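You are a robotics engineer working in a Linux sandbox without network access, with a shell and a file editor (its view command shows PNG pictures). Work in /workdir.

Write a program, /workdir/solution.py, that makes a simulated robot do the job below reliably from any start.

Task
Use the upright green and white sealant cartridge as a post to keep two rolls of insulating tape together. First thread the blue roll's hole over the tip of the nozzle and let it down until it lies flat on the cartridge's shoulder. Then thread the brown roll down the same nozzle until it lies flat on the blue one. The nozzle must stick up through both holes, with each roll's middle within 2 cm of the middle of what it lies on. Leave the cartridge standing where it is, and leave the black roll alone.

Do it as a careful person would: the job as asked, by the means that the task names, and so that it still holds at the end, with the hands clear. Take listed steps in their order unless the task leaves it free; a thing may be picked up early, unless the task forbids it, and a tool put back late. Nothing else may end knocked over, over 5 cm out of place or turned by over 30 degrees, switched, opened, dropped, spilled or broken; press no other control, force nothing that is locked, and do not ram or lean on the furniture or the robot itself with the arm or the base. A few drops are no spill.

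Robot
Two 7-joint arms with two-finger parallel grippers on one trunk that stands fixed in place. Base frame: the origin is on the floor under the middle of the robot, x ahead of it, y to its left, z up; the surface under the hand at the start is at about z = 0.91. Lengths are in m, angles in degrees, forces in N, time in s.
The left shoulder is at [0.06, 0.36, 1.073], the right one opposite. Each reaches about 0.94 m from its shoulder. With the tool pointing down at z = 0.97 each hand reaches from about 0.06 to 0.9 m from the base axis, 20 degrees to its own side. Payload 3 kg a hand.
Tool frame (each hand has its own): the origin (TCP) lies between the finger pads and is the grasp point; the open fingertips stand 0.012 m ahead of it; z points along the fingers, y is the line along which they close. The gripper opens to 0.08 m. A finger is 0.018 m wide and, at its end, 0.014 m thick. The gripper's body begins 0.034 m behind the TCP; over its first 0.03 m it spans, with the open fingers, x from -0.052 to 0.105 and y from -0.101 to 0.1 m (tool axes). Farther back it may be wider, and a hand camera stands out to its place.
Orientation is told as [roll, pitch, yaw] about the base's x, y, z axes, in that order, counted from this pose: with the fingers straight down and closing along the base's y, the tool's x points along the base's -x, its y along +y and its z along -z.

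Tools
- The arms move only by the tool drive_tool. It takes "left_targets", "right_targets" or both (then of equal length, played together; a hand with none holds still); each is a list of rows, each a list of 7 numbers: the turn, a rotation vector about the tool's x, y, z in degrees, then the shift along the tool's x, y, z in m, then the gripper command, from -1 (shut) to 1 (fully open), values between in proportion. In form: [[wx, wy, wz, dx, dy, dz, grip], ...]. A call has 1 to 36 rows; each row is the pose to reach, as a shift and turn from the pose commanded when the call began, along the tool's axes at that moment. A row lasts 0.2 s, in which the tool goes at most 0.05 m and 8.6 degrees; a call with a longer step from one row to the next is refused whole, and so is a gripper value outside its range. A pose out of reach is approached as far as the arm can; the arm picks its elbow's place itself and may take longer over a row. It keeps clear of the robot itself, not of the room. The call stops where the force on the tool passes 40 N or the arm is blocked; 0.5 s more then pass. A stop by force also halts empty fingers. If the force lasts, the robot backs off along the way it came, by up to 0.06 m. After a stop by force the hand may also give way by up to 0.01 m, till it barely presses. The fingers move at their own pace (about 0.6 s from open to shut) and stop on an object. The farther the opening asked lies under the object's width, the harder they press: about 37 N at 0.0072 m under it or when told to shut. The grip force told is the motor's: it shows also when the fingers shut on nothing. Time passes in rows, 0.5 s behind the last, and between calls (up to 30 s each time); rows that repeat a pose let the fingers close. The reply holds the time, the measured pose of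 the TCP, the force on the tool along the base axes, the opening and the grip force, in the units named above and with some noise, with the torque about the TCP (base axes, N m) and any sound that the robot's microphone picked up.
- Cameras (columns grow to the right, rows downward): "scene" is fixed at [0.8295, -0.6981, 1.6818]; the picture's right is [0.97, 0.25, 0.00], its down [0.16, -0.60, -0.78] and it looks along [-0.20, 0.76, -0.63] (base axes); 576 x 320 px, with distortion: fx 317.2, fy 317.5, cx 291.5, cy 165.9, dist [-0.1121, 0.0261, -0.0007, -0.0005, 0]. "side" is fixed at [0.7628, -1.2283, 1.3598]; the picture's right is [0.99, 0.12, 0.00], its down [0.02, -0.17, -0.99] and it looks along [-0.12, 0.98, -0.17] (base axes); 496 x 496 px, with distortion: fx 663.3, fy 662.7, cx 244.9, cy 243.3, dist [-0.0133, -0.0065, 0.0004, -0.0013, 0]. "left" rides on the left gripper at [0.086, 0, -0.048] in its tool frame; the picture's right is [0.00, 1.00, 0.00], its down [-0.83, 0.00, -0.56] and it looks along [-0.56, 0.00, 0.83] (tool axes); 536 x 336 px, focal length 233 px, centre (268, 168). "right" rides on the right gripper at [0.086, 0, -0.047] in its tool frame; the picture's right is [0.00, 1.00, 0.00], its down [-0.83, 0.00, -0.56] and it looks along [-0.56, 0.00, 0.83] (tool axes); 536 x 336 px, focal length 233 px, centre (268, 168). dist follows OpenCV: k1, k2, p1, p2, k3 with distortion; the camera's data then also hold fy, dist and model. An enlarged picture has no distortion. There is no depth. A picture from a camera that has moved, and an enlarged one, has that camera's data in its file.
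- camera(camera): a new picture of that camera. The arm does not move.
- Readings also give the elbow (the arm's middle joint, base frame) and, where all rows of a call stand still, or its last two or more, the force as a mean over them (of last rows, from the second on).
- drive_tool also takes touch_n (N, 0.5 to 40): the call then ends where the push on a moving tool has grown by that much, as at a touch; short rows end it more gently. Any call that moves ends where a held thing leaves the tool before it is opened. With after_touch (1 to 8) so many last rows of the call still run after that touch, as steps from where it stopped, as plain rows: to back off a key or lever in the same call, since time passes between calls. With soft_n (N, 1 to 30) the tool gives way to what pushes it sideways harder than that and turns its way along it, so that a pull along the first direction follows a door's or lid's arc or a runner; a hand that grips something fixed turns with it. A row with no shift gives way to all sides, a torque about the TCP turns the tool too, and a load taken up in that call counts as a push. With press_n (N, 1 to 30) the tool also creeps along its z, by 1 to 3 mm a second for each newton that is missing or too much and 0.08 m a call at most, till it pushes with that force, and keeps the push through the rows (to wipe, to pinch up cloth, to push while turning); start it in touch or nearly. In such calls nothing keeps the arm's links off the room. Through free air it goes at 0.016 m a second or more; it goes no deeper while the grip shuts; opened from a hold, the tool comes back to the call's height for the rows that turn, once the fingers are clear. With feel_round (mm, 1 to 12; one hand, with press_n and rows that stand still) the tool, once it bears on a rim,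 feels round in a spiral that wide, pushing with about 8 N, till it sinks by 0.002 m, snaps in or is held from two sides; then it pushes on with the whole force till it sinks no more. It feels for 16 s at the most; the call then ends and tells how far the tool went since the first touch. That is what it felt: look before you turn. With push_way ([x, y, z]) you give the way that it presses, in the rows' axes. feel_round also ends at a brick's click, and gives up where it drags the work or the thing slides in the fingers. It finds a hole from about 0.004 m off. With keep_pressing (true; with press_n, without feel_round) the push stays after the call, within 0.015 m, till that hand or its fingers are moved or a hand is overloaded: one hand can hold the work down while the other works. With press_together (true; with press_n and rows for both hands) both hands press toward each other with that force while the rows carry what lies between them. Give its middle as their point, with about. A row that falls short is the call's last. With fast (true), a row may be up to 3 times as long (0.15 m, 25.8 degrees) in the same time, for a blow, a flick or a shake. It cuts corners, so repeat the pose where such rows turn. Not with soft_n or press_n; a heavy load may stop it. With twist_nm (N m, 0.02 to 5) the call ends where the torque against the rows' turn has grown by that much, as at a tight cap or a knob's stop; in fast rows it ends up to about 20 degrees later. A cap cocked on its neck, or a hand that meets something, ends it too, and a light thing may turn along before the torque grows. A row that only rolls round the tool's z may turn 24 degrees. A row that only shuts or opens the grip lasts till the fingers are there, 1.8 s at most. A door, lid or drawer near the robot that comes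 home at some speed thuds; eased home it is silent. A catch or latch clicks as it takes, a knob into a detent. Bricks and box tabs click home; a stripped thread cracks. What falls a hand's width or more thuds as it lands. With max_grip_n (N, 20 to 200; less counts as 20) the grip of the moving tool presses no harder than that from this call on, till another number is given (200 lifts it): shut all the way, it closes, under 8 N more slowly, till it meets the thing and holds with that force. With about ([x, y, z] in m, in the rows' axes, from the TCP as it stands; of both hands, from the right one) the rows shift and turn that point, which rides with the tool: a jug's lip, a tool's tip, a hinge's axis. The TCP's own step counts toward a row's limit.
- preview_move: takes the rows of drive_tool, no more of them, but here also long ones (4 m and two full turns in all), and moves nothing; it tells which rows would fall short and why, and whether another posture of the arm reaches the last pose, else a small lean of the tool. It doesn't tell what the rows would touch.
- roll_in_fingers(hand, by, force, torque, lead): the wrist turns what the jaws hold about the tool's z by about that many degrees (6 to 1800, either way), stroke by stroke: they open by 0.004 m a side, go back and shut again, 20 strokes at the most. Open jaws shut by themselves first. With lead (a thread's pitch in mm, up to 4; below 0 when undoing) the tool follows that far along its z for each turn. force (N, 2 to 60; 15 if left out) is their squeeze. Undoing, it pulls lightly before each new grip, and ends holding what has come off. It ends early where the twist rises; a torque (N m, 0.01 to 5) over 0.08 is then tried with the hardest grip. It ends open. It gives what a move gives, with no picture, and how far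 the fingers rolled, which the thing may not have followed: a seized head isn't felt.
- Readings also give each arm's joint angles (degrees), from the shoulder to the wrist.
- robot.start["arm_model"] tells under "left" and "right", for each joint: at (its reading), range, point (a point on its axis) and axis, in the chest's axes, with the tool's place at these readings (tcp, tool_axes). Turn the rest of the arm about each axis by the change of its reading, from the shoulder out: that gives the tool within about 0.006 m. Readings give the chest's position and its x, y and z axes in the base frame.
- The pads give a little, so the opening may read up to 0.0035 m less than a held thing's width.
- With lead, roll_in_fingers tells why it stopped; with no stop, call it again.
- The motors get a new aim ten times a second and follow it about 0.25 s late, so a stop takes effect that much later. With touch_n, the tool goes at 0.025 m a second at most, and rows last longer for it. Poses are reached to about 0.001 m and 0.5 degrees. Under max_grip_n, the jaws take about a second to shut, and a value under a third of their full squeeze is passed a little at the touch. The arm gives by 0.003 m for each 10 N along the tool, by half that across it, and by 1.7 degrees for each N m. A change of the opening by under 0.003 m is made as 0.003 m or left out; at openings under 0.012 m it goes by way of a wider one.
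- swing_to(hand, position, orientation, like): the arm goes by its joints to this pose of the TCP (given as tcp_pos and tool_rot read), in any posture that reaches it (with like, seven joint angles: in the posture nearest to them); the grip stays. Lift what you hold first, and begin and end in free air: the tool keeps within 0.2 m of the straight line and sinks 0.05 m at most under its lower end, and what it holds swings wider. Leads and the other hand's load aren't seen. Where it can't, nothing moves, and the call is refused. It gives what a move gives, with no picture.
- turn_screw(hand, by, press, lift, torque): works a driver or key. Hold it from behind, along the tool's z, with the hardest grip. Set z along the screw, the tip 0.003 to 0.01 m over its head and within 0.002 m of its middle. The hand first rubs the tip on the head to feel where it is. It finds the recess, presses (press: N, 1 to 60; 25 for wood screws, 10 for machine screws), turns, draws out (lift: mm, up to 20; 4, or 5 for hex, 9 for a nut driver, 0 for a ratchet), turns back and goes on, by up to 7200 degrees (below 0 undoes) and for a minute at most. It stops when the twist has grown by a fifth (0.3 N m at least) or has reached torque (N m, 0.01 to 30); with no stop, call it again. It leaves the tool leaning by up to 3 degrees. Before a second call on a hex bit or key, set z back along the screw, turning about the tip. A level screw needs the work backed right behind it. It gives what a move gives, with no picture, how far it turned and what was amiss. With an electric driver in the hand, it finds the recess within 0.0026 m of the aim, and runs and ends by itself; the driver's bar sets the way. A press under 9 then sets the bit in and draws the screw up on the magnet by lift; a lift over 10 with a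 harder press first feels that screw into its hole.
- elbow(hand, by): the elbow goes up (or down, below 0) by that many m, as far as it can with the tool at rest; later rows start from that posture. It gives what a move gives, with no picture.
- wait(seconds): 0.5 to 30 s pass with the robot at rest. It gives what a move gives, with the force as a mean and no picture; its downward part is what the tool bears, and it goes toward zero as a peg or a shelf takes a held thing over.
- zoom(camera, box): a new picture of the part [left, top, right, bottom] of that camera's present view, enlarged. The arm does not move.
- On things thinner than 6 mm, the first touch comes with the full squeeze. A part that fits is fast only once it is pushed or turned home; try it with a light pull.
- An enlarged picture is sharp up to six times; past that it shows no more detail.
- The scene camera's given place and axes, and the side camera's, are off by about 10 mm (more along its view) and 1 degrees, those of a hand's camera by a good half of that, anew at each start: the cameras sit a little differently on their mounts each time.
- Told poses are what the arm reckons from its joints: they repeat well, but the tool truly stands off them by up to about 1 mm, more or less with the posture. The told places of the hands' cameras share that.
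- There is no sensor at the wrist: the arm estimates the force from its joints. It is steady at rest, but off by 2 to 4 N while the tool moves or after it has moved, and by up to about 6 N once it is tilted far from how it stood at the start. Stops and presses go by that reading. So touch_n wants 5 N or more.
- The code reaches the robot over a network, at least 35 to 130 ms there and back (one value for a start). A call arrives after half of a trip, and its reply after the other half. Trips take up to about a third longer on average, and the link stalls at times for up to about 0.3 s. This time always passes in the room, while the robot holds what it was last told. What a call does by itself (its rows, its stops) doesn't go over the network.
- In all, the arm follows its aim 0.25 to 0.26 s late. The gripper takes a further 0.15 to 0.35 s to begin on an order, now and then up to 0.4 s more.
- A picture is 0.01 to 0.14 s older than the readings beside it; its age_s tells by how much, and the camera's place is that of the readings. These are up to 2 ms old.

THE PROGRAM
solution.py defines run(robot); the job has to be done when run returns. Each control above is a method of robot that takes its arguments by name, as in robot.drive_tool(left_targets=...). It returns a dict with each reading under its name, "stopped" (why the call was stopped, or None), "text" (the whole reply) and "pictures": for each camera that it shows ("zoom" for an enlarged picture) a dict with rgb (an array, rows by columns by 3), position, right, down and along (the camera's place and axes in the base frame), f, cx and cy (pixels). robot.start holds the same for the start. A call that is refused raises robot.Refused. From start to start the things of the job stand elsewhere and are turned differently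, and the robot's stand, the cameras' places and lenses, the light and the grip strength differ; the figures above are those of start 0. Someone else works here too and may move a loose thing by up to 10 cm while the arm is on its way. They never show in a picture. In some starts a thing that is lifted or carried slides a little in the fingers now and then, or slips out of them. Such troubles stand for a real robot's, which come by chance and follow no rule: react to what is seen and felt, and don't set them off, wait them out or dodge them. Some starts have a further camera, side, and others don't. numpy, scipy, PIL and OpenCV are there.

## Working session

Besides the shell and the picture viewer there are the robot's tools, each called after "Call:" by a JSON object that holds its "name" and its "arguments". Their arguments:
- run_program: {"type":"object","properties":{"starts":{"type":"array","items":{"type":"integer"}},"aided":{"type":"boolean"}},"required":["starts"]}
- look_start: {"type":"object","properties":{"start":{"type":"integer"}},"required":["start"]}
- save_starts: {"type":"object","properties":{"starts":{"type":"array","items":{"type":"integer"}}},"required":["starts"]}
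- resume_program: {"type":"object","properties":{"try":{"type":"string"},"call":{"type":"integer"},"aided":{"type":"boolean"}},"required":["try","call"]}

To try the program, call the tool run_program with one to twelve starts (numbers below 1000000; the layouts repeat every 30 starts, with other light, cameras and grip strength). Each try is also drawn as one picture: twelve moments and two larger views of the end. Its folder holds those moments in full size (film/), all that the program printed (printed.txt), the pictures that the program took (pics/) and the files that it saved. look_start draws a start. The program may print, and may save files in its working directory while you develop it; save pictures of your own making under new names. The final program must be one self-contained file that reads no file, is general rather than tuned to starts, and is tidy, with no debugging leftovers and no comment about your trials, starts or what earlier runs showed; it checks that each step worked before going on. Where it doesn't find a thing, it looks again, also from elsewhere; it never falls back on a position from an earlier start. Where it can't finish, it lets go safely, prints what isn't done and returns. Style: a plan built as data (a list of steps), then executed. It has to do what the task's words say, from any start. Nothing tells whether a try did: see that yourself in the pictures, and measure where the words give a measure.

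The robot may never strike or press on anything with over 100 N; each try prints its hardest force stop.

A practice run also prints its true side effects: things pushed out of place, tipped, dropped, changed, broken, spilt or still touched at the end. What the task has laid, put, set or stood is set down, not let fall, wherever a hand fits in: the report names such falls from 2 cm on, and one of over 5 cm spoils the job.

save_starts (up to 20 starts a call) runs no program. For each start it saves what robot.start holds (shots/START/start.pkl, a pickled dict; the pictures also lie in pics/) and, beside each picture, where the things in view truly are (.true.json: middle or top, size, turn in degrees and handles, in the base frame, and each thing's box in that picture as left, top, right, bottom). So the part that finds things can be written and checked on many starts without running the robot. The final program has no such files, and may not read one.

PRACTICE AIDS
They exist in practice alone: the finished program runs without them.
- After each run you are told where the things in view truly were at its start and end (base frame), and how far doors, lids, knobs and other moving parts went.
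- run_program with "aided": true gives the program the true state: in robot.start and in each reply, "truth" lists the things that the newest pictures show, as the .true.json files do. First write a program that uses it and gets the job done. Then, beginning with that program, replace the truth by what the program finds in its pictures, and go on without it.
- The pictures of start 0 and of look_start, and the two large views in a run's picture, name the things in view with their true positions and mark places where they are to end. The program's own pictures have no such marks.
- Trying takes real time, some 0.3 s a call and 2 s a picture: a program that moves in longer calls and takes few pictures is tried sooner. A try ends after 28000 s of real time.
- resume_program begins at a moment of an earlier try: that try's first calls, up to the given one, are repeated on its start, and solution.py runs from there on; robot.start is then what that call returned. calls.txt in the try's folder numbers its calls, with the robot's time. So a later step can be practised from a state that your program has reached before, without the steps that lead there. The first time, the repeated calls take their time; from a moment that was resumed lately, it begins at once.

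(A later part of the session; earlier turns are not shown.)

```bash
cd /workdir && ls && wc -l src/* && cat src/p0_head.py src/p1_arm.py
```

```text
b2.sh
build.py
core.py
core2.py
feas.py
kin.py
mont.py
old
pics
room0.py
rooms0.pkl
rooms1.pkl
runs
shots
show.py
solution.py
src
start0
t_calib.py
t_find.py
t_hard.py
t_hard2.py
t_mount.py
t_noz.py
t_pad.py
t_plan.py
t_post.py
t_radii.py
t_rolls.py
t_wall.py
tab.py
tl.py
util.py
v
vis.py
   78 src/debug.py
  118 src/p0_head.py
  122 src/p1_arm.py
  286 src/p2_plan.py
  390 src/p3_vision.py
   85 src/p4_rig.py
  339 src/p5_job.py
   56 src/probe.py
 1474 total
"""Threads the blue and then the brown roll of tape onto the nozzle of the sealant cartridge.

A roll is taken across its rim with the hand tilted, so that the nozzle passes in front of the hand's
body and the hand's camera looks down through the roll's hole. Lengths are in m.
"""
from collections import namedtuple
from operator import attrgetter

import cv2
import numpy as np
from scipy.ndimage import maximum_filter, maximum_filter1d, uniform_filter1d
from scipy.spatial.distance import cdist
from scipy.spatial.transform import Rotation

HANDS = ("right", "left")
UP = np.array([0.0, 0.0, 1.0])
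HEADINGS = np.arange(-180, 180, 2.5)

# The furniture: a counter between a tall panel, a back wall and a sink.
COUNTER_Z, COUNTER_DEPTH, PANEL_THICKNESS, PANEL_SEAM = 0.91, 0.605, 0.03, 0.001
SINK_FROM_PANEL, SINK_FRONT, SINK_BACK, SINK_Z = 0.445, 0.02, 0.505, 0.945

# The things: a roll of tape, and the cartridge with the heights at which its print changes colour.
ROLL_R, RIM_R, CORE_R, HOLE_R, ROLL_H = 0.034, 0.0333, 0.019, 0.0185, 0.019
TUBE_R, NOZZLE_R = 0.024, 0.008
SHOULDER_Z, NOZZLE_FOOT_Z, TIP_Z = COUNTER_Z + np.array([0.2165, 0.23, 0.283])
LABEL_Z = COUNTER_Z + np.array([0.007, 0.027, 0.083, 0.2065])


def unit(vectors):
    return vectors / np.maximum(np.linalg.norm(vectors, axis=-1, keepdims=True), 1e-12)


def dot(a, b):
    return (a * b).sum(-1, keepdims=True)


def turned(rotvec):
    return Rotation.from_rotvec(rotvec).as_matrix()


def circle(count):
    angle = (np.arange(count) + 0.5) * 2 * np.pi / count
    return np.stack([np.cos(angle), np.sin(angle), 0 * angle], -1)


def about_z(degrees):
    return turned(np.multiply.outer(np.radians(degrees), UP))


def tipped(old, new):
    """The least turn that takes one direction to another."""
    axis = np.cross(old, new)
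    return turned(unit(axis) * np.arctan2(np.linalg.norm(axis, axis=-1, keepdims=True), dot(old, new)))


def aim(tilt):
    """Tool axes with the fingers tilted from straight down toward x, and the camera on that side."""
    return turned(np.multiply.outer(np.radians(-tilt), [0, 1, 0])) @ np.diag([1.0, -1.0, -1.0])


def apart(a, b):
    """The level distance between points."""
    return np.linalg.norm(a[..., :2] - b[..., :2], axis=-1)


def half_height(up):
    """How far a roll with this axis reaches above and below its middle."""
    return ROLL_R * np.linalg.norm(up[..., :2], axis=-1) + ROLL_H / 2 * np.abs(up[..., 2])


class Roll(namedtuple("Roll", "middle up")):
    """A roll's middle and the direction of its axis."""

    def tilt(self):
        return np.degrees(np.arccos(min(abs(self.up[2]), 1)))

    def on_post(self):
        return self.middle[2] > LABEL_Z[2]

    def frames(self):
        """The roll's axes for every heading from which a hand may come, over either face."""
        flipped = np.diag([1.0, -1.0, -1.0])
        return tipped(UP, self.up) @ np.concatenate([about_z(HEADINGS), about_z(HEADINGS) @ flipped])


class Corner:
    """The counter's front corner at the tall panel: u runs to the back wall, v into the panel."""

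    def __init__(self, x, y, yaw):
        self.pose = np.array([x, y, yaw])
        self.origin = np.array([x, y, 0.0])
        self.axes = turned([0, 0, yaw])

    def local(self, points):
        return (points - self.origin) @ self.axes

    def place(self, u, v, z=COUNTER_Z):
        return self.origin + np.stack(np.broadcast_arrays(u, v, z), -1) @ self.axes.T


class Scene:
    """What is known of the room: the corner, the cartridge's foot, the loose rolls and the threaded ones."""

    def __init__(self):
        self.corner = None
        self.cartridge = None
        self.rolls = {}
        self.threaded = {}

    def seat(self):
        """Where the middle of the next roll is to lie: on the cartridge's axis, as far as the walls allow."""
        u, v, _ = self.corner.local(self.cartridge)
        room = ROLL_R
        u -= np.clip(u + room - COUNTER_DEPTH, 0, 0.005)
        v -= np.clip(v + room, 0, 0.005)
        return self.corner.place(u, v, SHOULDER_Z + (len(self.threaded) + 0.5) * ROLL_H)


# ---------------------------------------------------------------------------------------------- the arms

UPPER_ARM, FOREARM, CRANK, WRIST, TOOL = 0.316, 0.384, 0.0825, 0.088, 0.207
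RIGHT_SHOULDER = np.array([0.06, -0.36, 1.073])
LINK_STEPS = [(0, 0, 0), (0, 0, -1), (0, UPPER_ARM, 1), (CRANK, 0, 1), (-CRANK, FOREARM, -1), (0, 0, 1),
              (WRIST, 0, 1)]
JOINT_SIGN, JOINT_ZERO = np.array([1, 1, 1, -1, 1, -1, 1]), np.radians([0, 0, 0, 0, 0, 180, 180])
JOINT_LOW, JOINT_HIGH = np.radians([(-164, 164), (-99, 99), (-164, 164), (6, 174), (-164, 164), (-33, 179),
                                    (-209, 119)]).T


def chain(start, end, radius, count):
    return [(*point, radius) for point in np.linspace(start, end, count)]


# Balls (x, y, z, radius) that cover the links, by the index of each link's frame, and the hand.
LINK_BALLS = {
    1: chain((0, 0, -0.075), (0, 0, 0.075), 0.066, 3) + chain((0, -0.08, 0.03), (0, -0.17, 0), 0.066, 3),
    2: chain((0, 0, -0.1), (0.02, 0.01, -0.05), 0.064, 2) + chain((CRANK, 0.02, 0), (CRANK, 0.06, 0), 0.064, 2),
    3: chain((0, 0, 0.02), (0, 0, 0.06), 0.064, 2) + chain((-0.06, 0.05, 0.01), (-CRANK, 0.1, 0), 0.064, 2),
    4: [(0, 0, -0.225, 0.066), (0, 0.04, -0.18, 0.058)] + chain((0, 0.075, -0.14), (0, 0.09, -0.05), 0.042, 4)
    + chain((0, 0.04, 0), (0, 0.082, 0), 0.06, 2),
    5: [(0, 0, 0.008, 0.06), (0.045, 0.02, 0.005, 0.06)] + chain((WRIST, 0.04, 0), (WRIST, -0.015, 0), 0.058, 3),
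}
BODY_BALLS = ([(0, 0, -0.135, 0.05), (0.05, 0, -0.088, 0.016), (0.092, 0, -0.07, 0.021)]
              + chain((0, -0.07, -0.125), (0, 0.07, -0.125), 0.03, 2)
              + chain((0, -0.078, -0.092), (0, 0.078, -0.092), 0.026, 7)
              + chain((0, -0.078, -0.064), (0, 0.078, -0.064), 0.026, 7)
              + chain((0, -0.081, -0.05), (0, 0.081, -0.05), 0.0195, 11))
UNDERSIDE_BALLS = [(-0.041, y, z, 0.0135) for y in (-0.007, 0.007) for z in (-0.056, -0.075)]
FINGER_BALLS = [(0, 0.007, 0.002, 0.0115), (0, 0.011, -0.012, 0.011), (0, 0.016, -0.026, 0.013)]
WIDEST, NARROW = 0.08, 2 * ROLL_R + 0.003
FIRST_FOREARM_BALL, FIRST_HAND_BALL = np.cumsum([len(balls) for balls in LINK_BALLS.values()])[[2, 4]]


class Arm:
    """The kinematics of one arm, for many postures at once. The left arm mirrors the right one."""

    def __init__(self, hand):
        self.hand = hand
        self.mirror = np.array([1, 1 if hand == "right" else -1, 1])
        self.shoulder = RIGHT_SHOULDER * self.mirror

    def frames(self, joints):
        """Origin and axes of the seven joints and of the tool."""
        angles = np.atleast_2d(joints) * JOINT_SIGN + JOINT_ZERO
        axes, origin = np.tile(np.eye(3), (len(angles), 1, 1)), RIGHT_SHOULDER
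        frames = []
        for angle, (across, along, twist) in zip(angles.T[..., None], LINK_STEPS):
            x, y, z = axes.transpose(2, 0, 1)
            if twist:
                y, z = twist * z, -twist * y
            origin = origin + across * x + along * z
            cosine, sine = np.cos(angle), np.sin(angle)
            axes = np.stack([cosine * x + sine * y, cosine * y - sine * x, z], -1)
            frames.append((origin * self.mirror, axes * self.mirror[:, None]))
        origin = origin + TOOL * axes[..., 2]
        return frames + [(origin * self.mirror, axes * self.mirror[:, None] * self.mirror)]

    def tool(self, joints):
        return self.frames(joints)[-1]

    def balls(self, joints, opening=WIDEST):
        """Middles and radii of the balls that cover the arm and the hand."""
        frames, middles, radii = self.frames(joints), [], []
        fingers = [(x, side * (y + opening / 2), z, r) for x, y, z, r in FINGER_BALLS for side in (-1, 1)]
        for index, balls in [*LINK_BALLS.items(), (7, BODY_BALLS + UNDERSIDE_BALLS + fingers)]:
            balls, (origin, axes) = np.array(balls), frames[index]
            middles.append(origin[:, None] + balls[:, :3] @ axes.transpose(0, 2, 1))
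            radii.append(balls[:, 3])
        return np.concatenate(middles, 1), np.concatenate(radii)

    def postures(self, positions, axes, step=4):
        """The postures that reach these tool poses, for steps of the last joint, and the pose of each."""
        positions = np.atleast_2d(positions) * self.mirror
        axes = axes.reshape(-1, 3, 3) * self.mirror[:, None] * self.mirror
        last = np.arange(JOINT_LOW[6], JOINT_HIGH[6], np.radians(step)) + JOINT_ZERO[6]
        pose = np.repeat(np.arange(len(positions)), len(last))
        t7 = np.tile(last, len(positions))[:, None]
        x7, y7, z7 = axes[pose].transpose(2, 0, 1)
        x6, y6, z6 = np.cos(t7) * x7 - np.sin(t7) * y7, -z7, np.sin(t7) * x7 + np.cos(t7) * y7
        span = RIGHT_SHOULDER - (positions[pose] - TOOL * z7 - WRIST * x6)
        upper, fore = np.hypot(UPPER_ARM, CRANK), np.hypot(FOREARM, CRANK)
        found = []
        with np.errstate(invalid="ignore", divide="ignore"):
            t4 = -(np.arctan(CRANK / UPPER_ARM) + np.arctan(CRANK / FOREARM)
                   + np.arccos((dot(span, span) - upper ** 2 - fore ** 2) / (2 * upper * fore)))
            c4, s4 = np.cos(t4), np.sin(t4)
            across, along = CRANK * (1 - c4) - UPPER_ARM * s4, CRANK * s4 - UPPER_ARM * c4 - FOREARM
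            for wrist in (1, -1):
                t6 = (np.arctan2(dot(span, x6), dot(span, y6))
                      + wrist * np.arccos(along / np.hypot(dot(span, x6), dot(span, y6))))
                x5, z5 = np.cos(t6) * x6 - np.sin(t6) * y6, np.sin(t6) * x6 + np.cos(t6) * y6
                t5 = np.arctan2(dot(span, z6) / across, dot(span, x5) / across)
                x4 = np.cos(t5) * x5 + np.sin(t5) * z6
                x3, z3 = c4 * x4 - s4 * z5, s4 * x4 + c4 * z5
                for flip in (1, -1):
                    t1, t2 = np.arctan2(flip * z3[:, 1:2], flip * z3[:, :1]), flip * np.arccos(z3[:, 2:])
                    x2 = np.hstack([np.cos(t1) * np.cos(t2), np.sin(t1) * np.cos(t2), -np.sin(t2)])
                    t3 = np.arctan2(dot(x3, np.hstack([-np.sin(t1), np.cos(t1), 0 * t1])), dot(x3, x2))
                    joints = (np.hstack([t1, t2, t3, t4, t5, t6, t7]) - JOINT_ZERO) * JOINT_SIGN
                    found.append(JOINT_LOW + (joints - JOINT_LOW) % (2 * np.pi))
            joints = np.concatenate(found)
            valid = (joints < JOINT_HIGH).all(1)
        return joints[valid], np.tile(pose, len(found))[valid]

    def follow(self, joints, position, axes, steps):
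        """The postures along a straight move of the tool with the least joint motion, and the miss at its end."""
        joints, path = np.atleast_2d(joints), []
        for left in [*range(steps, 0, -1), 1, 1]:
            *frames, (tcp, tool_axes) = self.frames(joints)
            turn = Rotation.from_matrix(axes @ tool_axes.transpose(0, 2, 1)).as_rotvec()
            error = np.concatenate([position - tcp, turn], 1)
            spin = np.stack([frame[..., 2] for _, frame in frames], 1) * JOINT_SIGN[:, None] * self.mirror[1]
            lever = tcp[:, None] - np.stack([origin for origin, _ in frames], 1)
            jacobian = np.concatenate([np.cross(spin, lever), spin], 2)
            damped = jacobian.transpose(0, 2, 1) @ jacobian + 1e-5 * np.eye(6)
            joints = joints + (jacobian @ np.linalg.solve(damped, error[..., None] / left))[..., 0]
            path.append(joints)
        return np.stack(path[:steps - 1] + path[-1:], 1), np.linalg.norm(error[:, :3], axis=1)
```

```bash
cd /workdir && cat src/p2_plan.py
```

```text
# ---------------------------------------------------------------------------------------- planning moves

TRANSIT_CLEARANCE, SWING_DRIFT = 0.035, 0.015
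CARRY_HEIGHT, RESEAT_LIFT = 0.035, 0.012


def ahead_of(axes):
    """The level direction in which the fingers point; it fades out as they come to point straight down."""
    level = axes[..., 2] * [1, 1, 0]
    return level / np.maximum(np.linalg.norm(level, axis=-1, keepdims=True), 0.6)


class Hold(namedtuple("Hold", "tilt middle")):
    """A roll in the fingers: the tool's tilt at which it is level, and its middle in tool axes."""

    @classmethod
    def deepest(cls, tilt):
        """The hold on a lying roll, as deep as the fingertips and the hand's underside allow."""
        sine, cosine = np.sin(np.radians(tilt)), np.cos(np.radians(tilt))
        height = max(0.012 * cosine + 0.009 * abs(sine) + 0.001, 0.052 * sine - 0.047 * cosine + 0.0025)
        return cls(tilt, np.array([0.003 * sine, 0, ROLL_H / 2 - height]) @ aim(tilt))

    def sag(self):
        """How far the roll's middle hangs below the TCP; the less, the more of the pads is on the roll."""
        return -(aim(self.tilt) @ self.middle)[2]

    def roll(self, position, axes):
        return Roll(position + axes @ self.middle, axes @ aim(self.tilt)[2])

    def tool_pose(self, middle, frames, stops=np.zeros(3)):
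        """The tool's pose that has the roll at a middle and frame, or at a stop (back, rise, lean) from there."""
        axes = frames @ aim(self.tilt + stops[..., 2])
        return middle - stops[..., :1] * ahead_of(axes) + stops[..., 1:2] * UP - axes @ self.middle, axes


class Space:
    """The free space of one arm among the furniture, the things, the other arm and the trunk.

    The roll that is being handled is no obstacle. Plans keep a reserve, which corrections on the way may use up.
    """

    def __init__(self, arm, scene, other_arm=None, handled=None, opening=WIDEST, reserve=True):
        self.arm, self.scene, self.other_arm, self.opening, self.reserve = arm, scene, other_arm, opening, reserve
        rolls = [roll for colour, roll in scene.rolls.items() if colour != handled]
        rolls += [] if handled else list(scene.threaded.values())
        self.posts = [(scene.cartridge, TUBE_R, SHOULDER_Z), (scene.cartridge, NOZZLE_R / 2, TIP_Z)]
        self.posts += [(middle, ROLL_R, middle[2] + half_height(up)) for middle, up in rolls]

    def clearance(self, joints, drift=0.0):
        """The least gap between the arm and anything else for each posture, if the links may drift so far."""
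        middles, radii = self.arm.balls(joints.reshape(-1, 7), self.opening)
        ball = np.arange(len(radii))
        x, y, z = middles.transpose(2, 0, 1)
        u, v, _ = self.scene.corner.local(middles).transpose(2, 0, 1)

        def outside(*overshoots):
            return np.sqrt(sum(np.maximum(overshoot, 0) ** 2 for overshoot in overshoots))

        to_counter = outside(-u, z - COUNTER_Z)
        skimming = (ball >= FIRST_HAND_BALL + len(BODY_BALLS)) & (to_counter > radii - 0.002)
        to_mount = outside(np.hypot(x - RIGHT_SHOULDER[0], np.abs(y) + RIGHT_SHOULDER[1]), z - RIGHT_SHOULDER[2])
        gaps = [outside(-u, -v, v - PANEL_THICKNESS), COUNTER_DEPTH - u, to_counter + 0.02 * skimming,
                outside(-u, v + SINK_FROM_PANEL, z - SINK_Z), outside(-u - 0.1, 0.55 - v), z - 0.8,
                np.hypot(x + 0.14, y) - 0.08, np.where(ball >= FIRST_FOREARM_BALL, to_mount - 0.13, 1)]
        gaps += [outside(np.hypot(x - at[0], y - at[1]) - radius, z - top) for at, radius, top in self.posts]
        if self.other_arm is not None:
            others, other_radii = self.other_arm
            gaps.append((cdist(middles.reshape(-1, 3), others[0]) - other_radii - 0.02).min(1).reshape(x.shape))
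        return (np.min(gaps, 0) - radii - drift * (ball < FIRST_HAND_BALL)).min(1).reshape(joints.shape[:-1])

    def strain(self, paths):
        """A cost for each path: small gaps, joints near their ends and a stretched elbow; inf if unusable."""
        gap = self.clearance(paths).min(1)
        spare = np.degrees(np.minimum(paths - JOINT_LOW, JOINT_HIGH - paths).min((1, 2)))
        bend = np.degrees(paths[..., 3].min(1))
        cost = (4 * np.exp(-np.maximum(gap, -0.01) / 0.002) + 8 * np.maximum(1 - gap / 0.02, 0) ** 2
                + np.maximum(1 - gap / 0.06, 0) + 6 * np.maximum((62 - bend) / 27, 0) ** 2
                + 8 * np.exp(-np.maximum(spare, 0) / 4) + 4 * np.maximum(1 - spare / 22, 0) ** 2)
        least_gap, least_spare, least_bend = (0.001, 4, 33) if self.reserve else (-0.002, 0, 30)
        usable = (gap > least_gap) & (spare > least_spare) & (bend > least_bend)
        return np.where(usable, cost, np.inf)

    def swing_strain(self, postures, joints):
        """A cost for swinging from the present joints to each of these postures."""
        return (0.5 * np.linalg.norm(postures - joints, axis=1) + 3 * oddness(postures)
                + 4 * np.maximum(1 - self.clearance(postures, SWING_DRIFT) / TRANSIT_CLEARANCE, 0) ** 2)

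    def trace(self, joints, poses):
        """The postures in which straight moves from these through tool poses end, and the cost of each path."""
        path, missed = [joints[:, None]], False
        for position, axes in poses:
            tcp, tool_axes = self.arm.tool(path[-1][:, -1])
            turn = Rotation.from_matrix(axes @ tool_axes.transpose(0, 2, 1)).magnitude()
            steps = int(max(np.linalg.norm(position - tcp, axis=1).max() / 0.025, turn.max() / 0.12)) + 2
            leg, miss = self.arm.follow(path[-1][:, -1], position, axes, steps)
            path.append(leg)
            missed = missed | (miss > 0.001)
        path = np.concatenate(path, 1)
        travel = np.abs(np.diff(path, axis=1)).max(2).sum(1)
        return path[:, -1], np.where(missed, np.inf, self.strain(path[:, 1:]) + travel)

    def escape(self, joints, wished):
        """The tool's pose after the best straight move back and up into free air, near a wished (back, rise)."""
        position, axes = self.arm.tool(joints)
        moves = np.mgrid[0:0.125:0.03, 0.04:0.25:0.04].reshape(2, -1).T
        goals = position - moves[:, :1] * ahead_of(axes) + moves[:, 1:] * UP
        paths, miss = self.arm.follow(np.tile(joints, (len(moves), 1)), goals, axes, 16)
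        gaps, spare = self.clearance(paths), np.minimum(paths - JOINT_LOW, JOINT_HIGH - paths).min((1, 2))
        cost = (np.maximum(min(self.clearance(joints), 0.02) - gaps.min(1), 0) * 1000 + miss * 1000
                + np.maximum(TRANSIT_CLEARANCE - gaps[:, -1], 0) * 200 + np.maximum(0.1 - spare, 0) * 50
                + np.linalg.norm(moves - wished, axis=1) * 20)
        return goals[cost.argmin()], axes[0]

    def route(self, start, goal):
        """Postures whose straight joint-space links lead clear of everything to the goal, or None."""
        ends = np.array([start, goal])
        end_gaps, random = self.clearance(ends, SWING_DRIFT), np.random.default_rng(0)

        def passable(a, b, wanted):
            """The postures from a toward b up to the first that comes too near something."""
            line = np.linspace(a, b, int(np.abs(b - a).max() / 0.035) + 2)
            needed = np.minimum((end_gaps - 0.002 + 0.06 * cdist(line, ends)).min(1), wanted)
            good = (self.clearance(line, SWING_DRIFT) >= needed) & (oddness(line) <= oddness(ends).max() + 0.1)
            return line if good.all() else line[:good.argmin()]

        def linked(a, b, wanted):
            return np.allclose(passable(a, b, wanted)[-1:].sum(0), b)

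        def grow(tree, target, wanted):
            nearest = min(tree, key=lambda branch: np.abs(branch[-1] - target).sum())
            line = passable(nearest[-1], target, wanted)
            if len(line) < 2:
                return None
            tree.append(nearest + [line[-1]])
            return tree[-1]

        for wanted in (TRANSIT_CLEARANCE, TRANSIT_CLEARANCE / 2):
            if linked(start, goal, wanted):
                return [goal]
            trees, routes = ([[start]], [[goal]]), []
            for attempt in range(500):
                target = start + random.random() * (goal - start) + random.normal(0, 0.25 + attempt / 500, 7)
                side = attempt % 2
                one = grow(trees[side], np.clip(target, JOINT_LOW + 0.25, JOINT_HIGH - 0.25), wanted)
                two = one and grow(trees[1 - side], one[-1], wanted)
                if two and np.allclose(one[-1], two[-1]):
                    chain_of_postures = (one + two[-2::-1])[::1 - 2 * side]
                    routes.append(shortened(chain_of_postures, lambda a, b: linked(a, b, wanted)))
                    if len(routes) == 5:
                        break
            if routes:
                return min(routes, key=lambda r: np.linalg.norm(np.diff(r, axis=0), axis=1).sum())[1:]
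        return None


def oddness(joints):
    """How far a posture leans back or hangs its elbow out; a swing lands true only where this is small."""
    degrees = np.degrees(joints)
    return np.maximum(-42 - degrees[..., 1], 0) / 10 + np.maximum(np.abs(degrees[..., 2]) - 70, 0) / 15


def shortened(postures, linked):
    """A route without the postures that can be skipped."""
    kept, index = [postures[0]], 0
    while index < len(postures) - 1:
        index = next((k for k in range(len(postures) - 1, index + 1, -1) if linked(kept[-1], postures[k])),
                     index + 1)
        kept.append(postures[index])
    return kept


# ------------------------------------------------------------------------------- planning a roll's transfer
# A transfer is a chain of straight moves through stops (back, rise, lean). Up to LIFT they count from
# where the roll lies, from FOOT on from where it is to go. Choices of stops come with a cost.

ENTRY, HOVER, NEAR, GRASP, LIFT, FOOT = range(6)
COUNTER_APPROACHES = [(0, [(0.1, 0.24, 0), (0.04, 0.08, 0), (0.012, 0.028, 0)]),
                      (1, [(0.02, 0.24, 0), (0.01, 0.08, 0), (0, 0.028, 0)]),
                      (2, [(0.04, 0.12, 0), (0.02, 0.07, 0), (0, 0.028, 0)])]
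POST_APPROACHES = [(0, [(0.125, 0.09, 0), (0.06, 0.05, 0), (0.015, 0.025, 0)]),
                   (2, [(0.06, 0.1, 10), (0.03, 0.06, 5), (0.015, 0.025, 0)])]


def threading_choices(seat):
    """The ways over the nozzle's tip, and the places beside the cartridge from which the roll rises there.

    At the limit of reach the roll passes the tip leaning back, lower and a little short of the axis.
    """
    tip, low = TIP_Z + ROLL_H / 2 - seat[2], COUNTER_Z + ROLL_H / 2 + CARRY_HEIGHT - seat[2]
    tops = [(0, 0.016, 0), (0.003, 0.011, 9), (0.006, 0.006, 17), (0.008, 0.003, 22)]
    return ([(lean / 6, [(0.075, tip + over, lean), (short, tip + over, lean)]) for short, over, lean in tops],
            [(30 * (extra + back - 0.09), [(back, low + extra, 0)])
             for back in (0.09, 0.15) for extra in (0, 0.06, 0.14, 0.24)])


class Paths(namedtuple("Paths", "cost joints frames stops")):
    """Transfers that are traced backward from their end, many at once; joints is the earliest posture so far."""

    @classmethod
    def holding(cls, space, hold, roll, shortfalls=(0,)):
        """All postures in which the hand has this hold on a roll, or stops so far short of that."""
        frames = roll.frames()
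        frames = frames[(frames @ aim(hold.tilt))[:, 2, 2] < -0.1]
        stops = np.tile([(short, 0.0, 0.0) for short in shortfalls], (len(frames), 1))
        frames = np.repeat(frames, len(shortfalls), 0)
        joints, pose = space.arm.postures(*hold.tool_pose(roll.middle, frames, stops))
        cost = space.strain(joints[:, None]) + oddness(joints) if len(joints) else 0
        return cls(cost + 1200 * stops[pose, 0], joints, frames[pose, None], stops[pose, None])

    def some(self, index):
        return Paths(*(column[index] for column in self))

    def best(self, count, grain=0.3):
        """The cheapest usable ones, without those whose posture is nearly that of a cheaper one."""
        order = np.argsort(self.cost)[:np.isfinite(self.cost).sum()]
        _, first = np.unique(np.round(self.joints[order] / grain), axis=0, return_index=True)
        return self.some(order[np.sort(first)][:count])

    def preceded(self, space, hold, middle, choices):
        """Each path with each choice of earlier stops."""
        if not len(self.cost):
            return self
        path, choice = np.divmod(np.arange(len(self.cost) * len(choices)), len(choices))
        paths, (price, stops) = self.some(path), (np.array(column, float)[choice] for column in zip(*choices))
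        joints, cost = space.trace(paths.joints, [hold.tool_pose(middle, paths.frames[:, 0], stop)
                                                  for stop in stops.transpose(1, 0, 2)[::-1]])
        return Paths(paths.cost + cost + price, joints, paths.frames, np.concatenate([stops, paths.stops], 1))


class Transfer(namedtuple("Transfer", "cost hand hold entry middles frames stops")):
    """How a hand takes a roll from one middle to another, beginning with a swing to the entry posture."""

    def pose(self, stop):
        site = int(stop >= FOOT)
        return self.hold.tool_pose(self.middles[site], self.frames[site], self.stops[stop])

    def adjusted(self, space, joints, stop):
        """The transfer at the best nearby headings for its rest, from these joints to this stop and on; or None."""
        turns = np.arange(-12, 13, 3)
        turns = np.array([(pick, lay) for pick in (turns if stop <= NEAR else [0]) for lay in turns])
        trials = self._replace(frames=[frame @ about_z(turn) for frame, turn in zip(self.frames, turns.T)])
        _, cost = space.trace(np.tile(joints, (len(turns), 1)), map(trials.pose, range(stop, len(self.stops))))
        best = (cost + 0.04 * np.abs(turns).sum(1)).argmin()
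        return self._replace(frames=[frames[best] for frames in trials.frames]) if np.isfinite(cost[best]) else None


def plan_arrivals(space, hold, target, choices):
    """The best paths from the foot of the way to a target."""
    paths = Paths.holding(space, hold, Roll(target, UP), (0, 0.003)).best(200, 0.08)
    for choice in choices:
        paths = paths.preceded(space, hold, target, choice).best(60)
    return paths


def carry_cost(scene, start, feet):
    """A cost for carrying a roll straight from a start to each foot: past the cartridge, and over the counter."""
    line = np.linspace(np.broadcast_to(start, feet.shape), feet, 24, axis=1)
    gap, (u, v, _) = apart(line, scene.cartridge).min(1), scene.corner.local(feet).T
    brushes = gap < min(ROLL_R + TUBE_R + 0.015, apart(start, scene.cartridge) - 0.001)
    overhang = np.maximum(0.07 - u, 0) + np.maximum(0.05 - SINK_FROM_PANEL - v, 0)
    return np.where(brushes & (start[2] < LABEL_Z[2]), np.inf, 3 * apart(start, feet) + 60 * overhang)


def plan_transfer(space, hold, roll, target, arrivals, joints, shunned=()):
    """The best transfer of a roll that ends in one of these arrivals, or None."""
    grasps = Paths.holding(space, hold, roll).best(400, 0.12)
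    if not len(grasps.cost) or not len(arrivals.cost):
        return None
    feet = hold.roll(*space.arm.tool(arrivals.joints)).middle
    arrivals = arrivals._replace(cost=arrivals.cost + carry_cost(space.scene, roll.middle, feet))
    promise = arrivals.cost[:, None] + grasps.cost + 2 * cdist(arrivals.joints, grasps.joints)
    promise += 0.25 * promise.argsort(1).argsort(1)
    arrival, grasp = np.unravel_index(np.argsort(promise, None)[:240], promise.shape)
    paths = arrivals.some(arrival)
    paths = paths._replace(frames=np.concatenate([grasps.frames[grasp], paths.frames], 1))
    lift, approaches = (RESEAT_LIFT, POST_APPROACHES) if roll.on_post() else (CARRY_HEIGHT, COUNTER_APPROACHES)
    paths = paths.preceded(space, hold, roll.middle, [(0, [(0, 0, 0), (0, lift, 0)])]).best(40, 0.15)
    paths = paths.preceded(space, hold, roll.middle, approaches).best(120, 0.01)
    if not len(paths.cost):
        return None
    cost = paths.cost + space.swing_strain(paths.joints, joints) + 1000 * hold.sag()
    for entry in shunned:
        cost += 3 * np.maximum(1 - np.linalg.norm(paths.joints - entry, axis=1) / 0.6, 0)
    _, entry, frames, stops = paths.some(cost.argmin())
    return Transfer(cost.min(), space.arm.hand, hold, entry, (roll.middle, target), list(frames), stops)
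```

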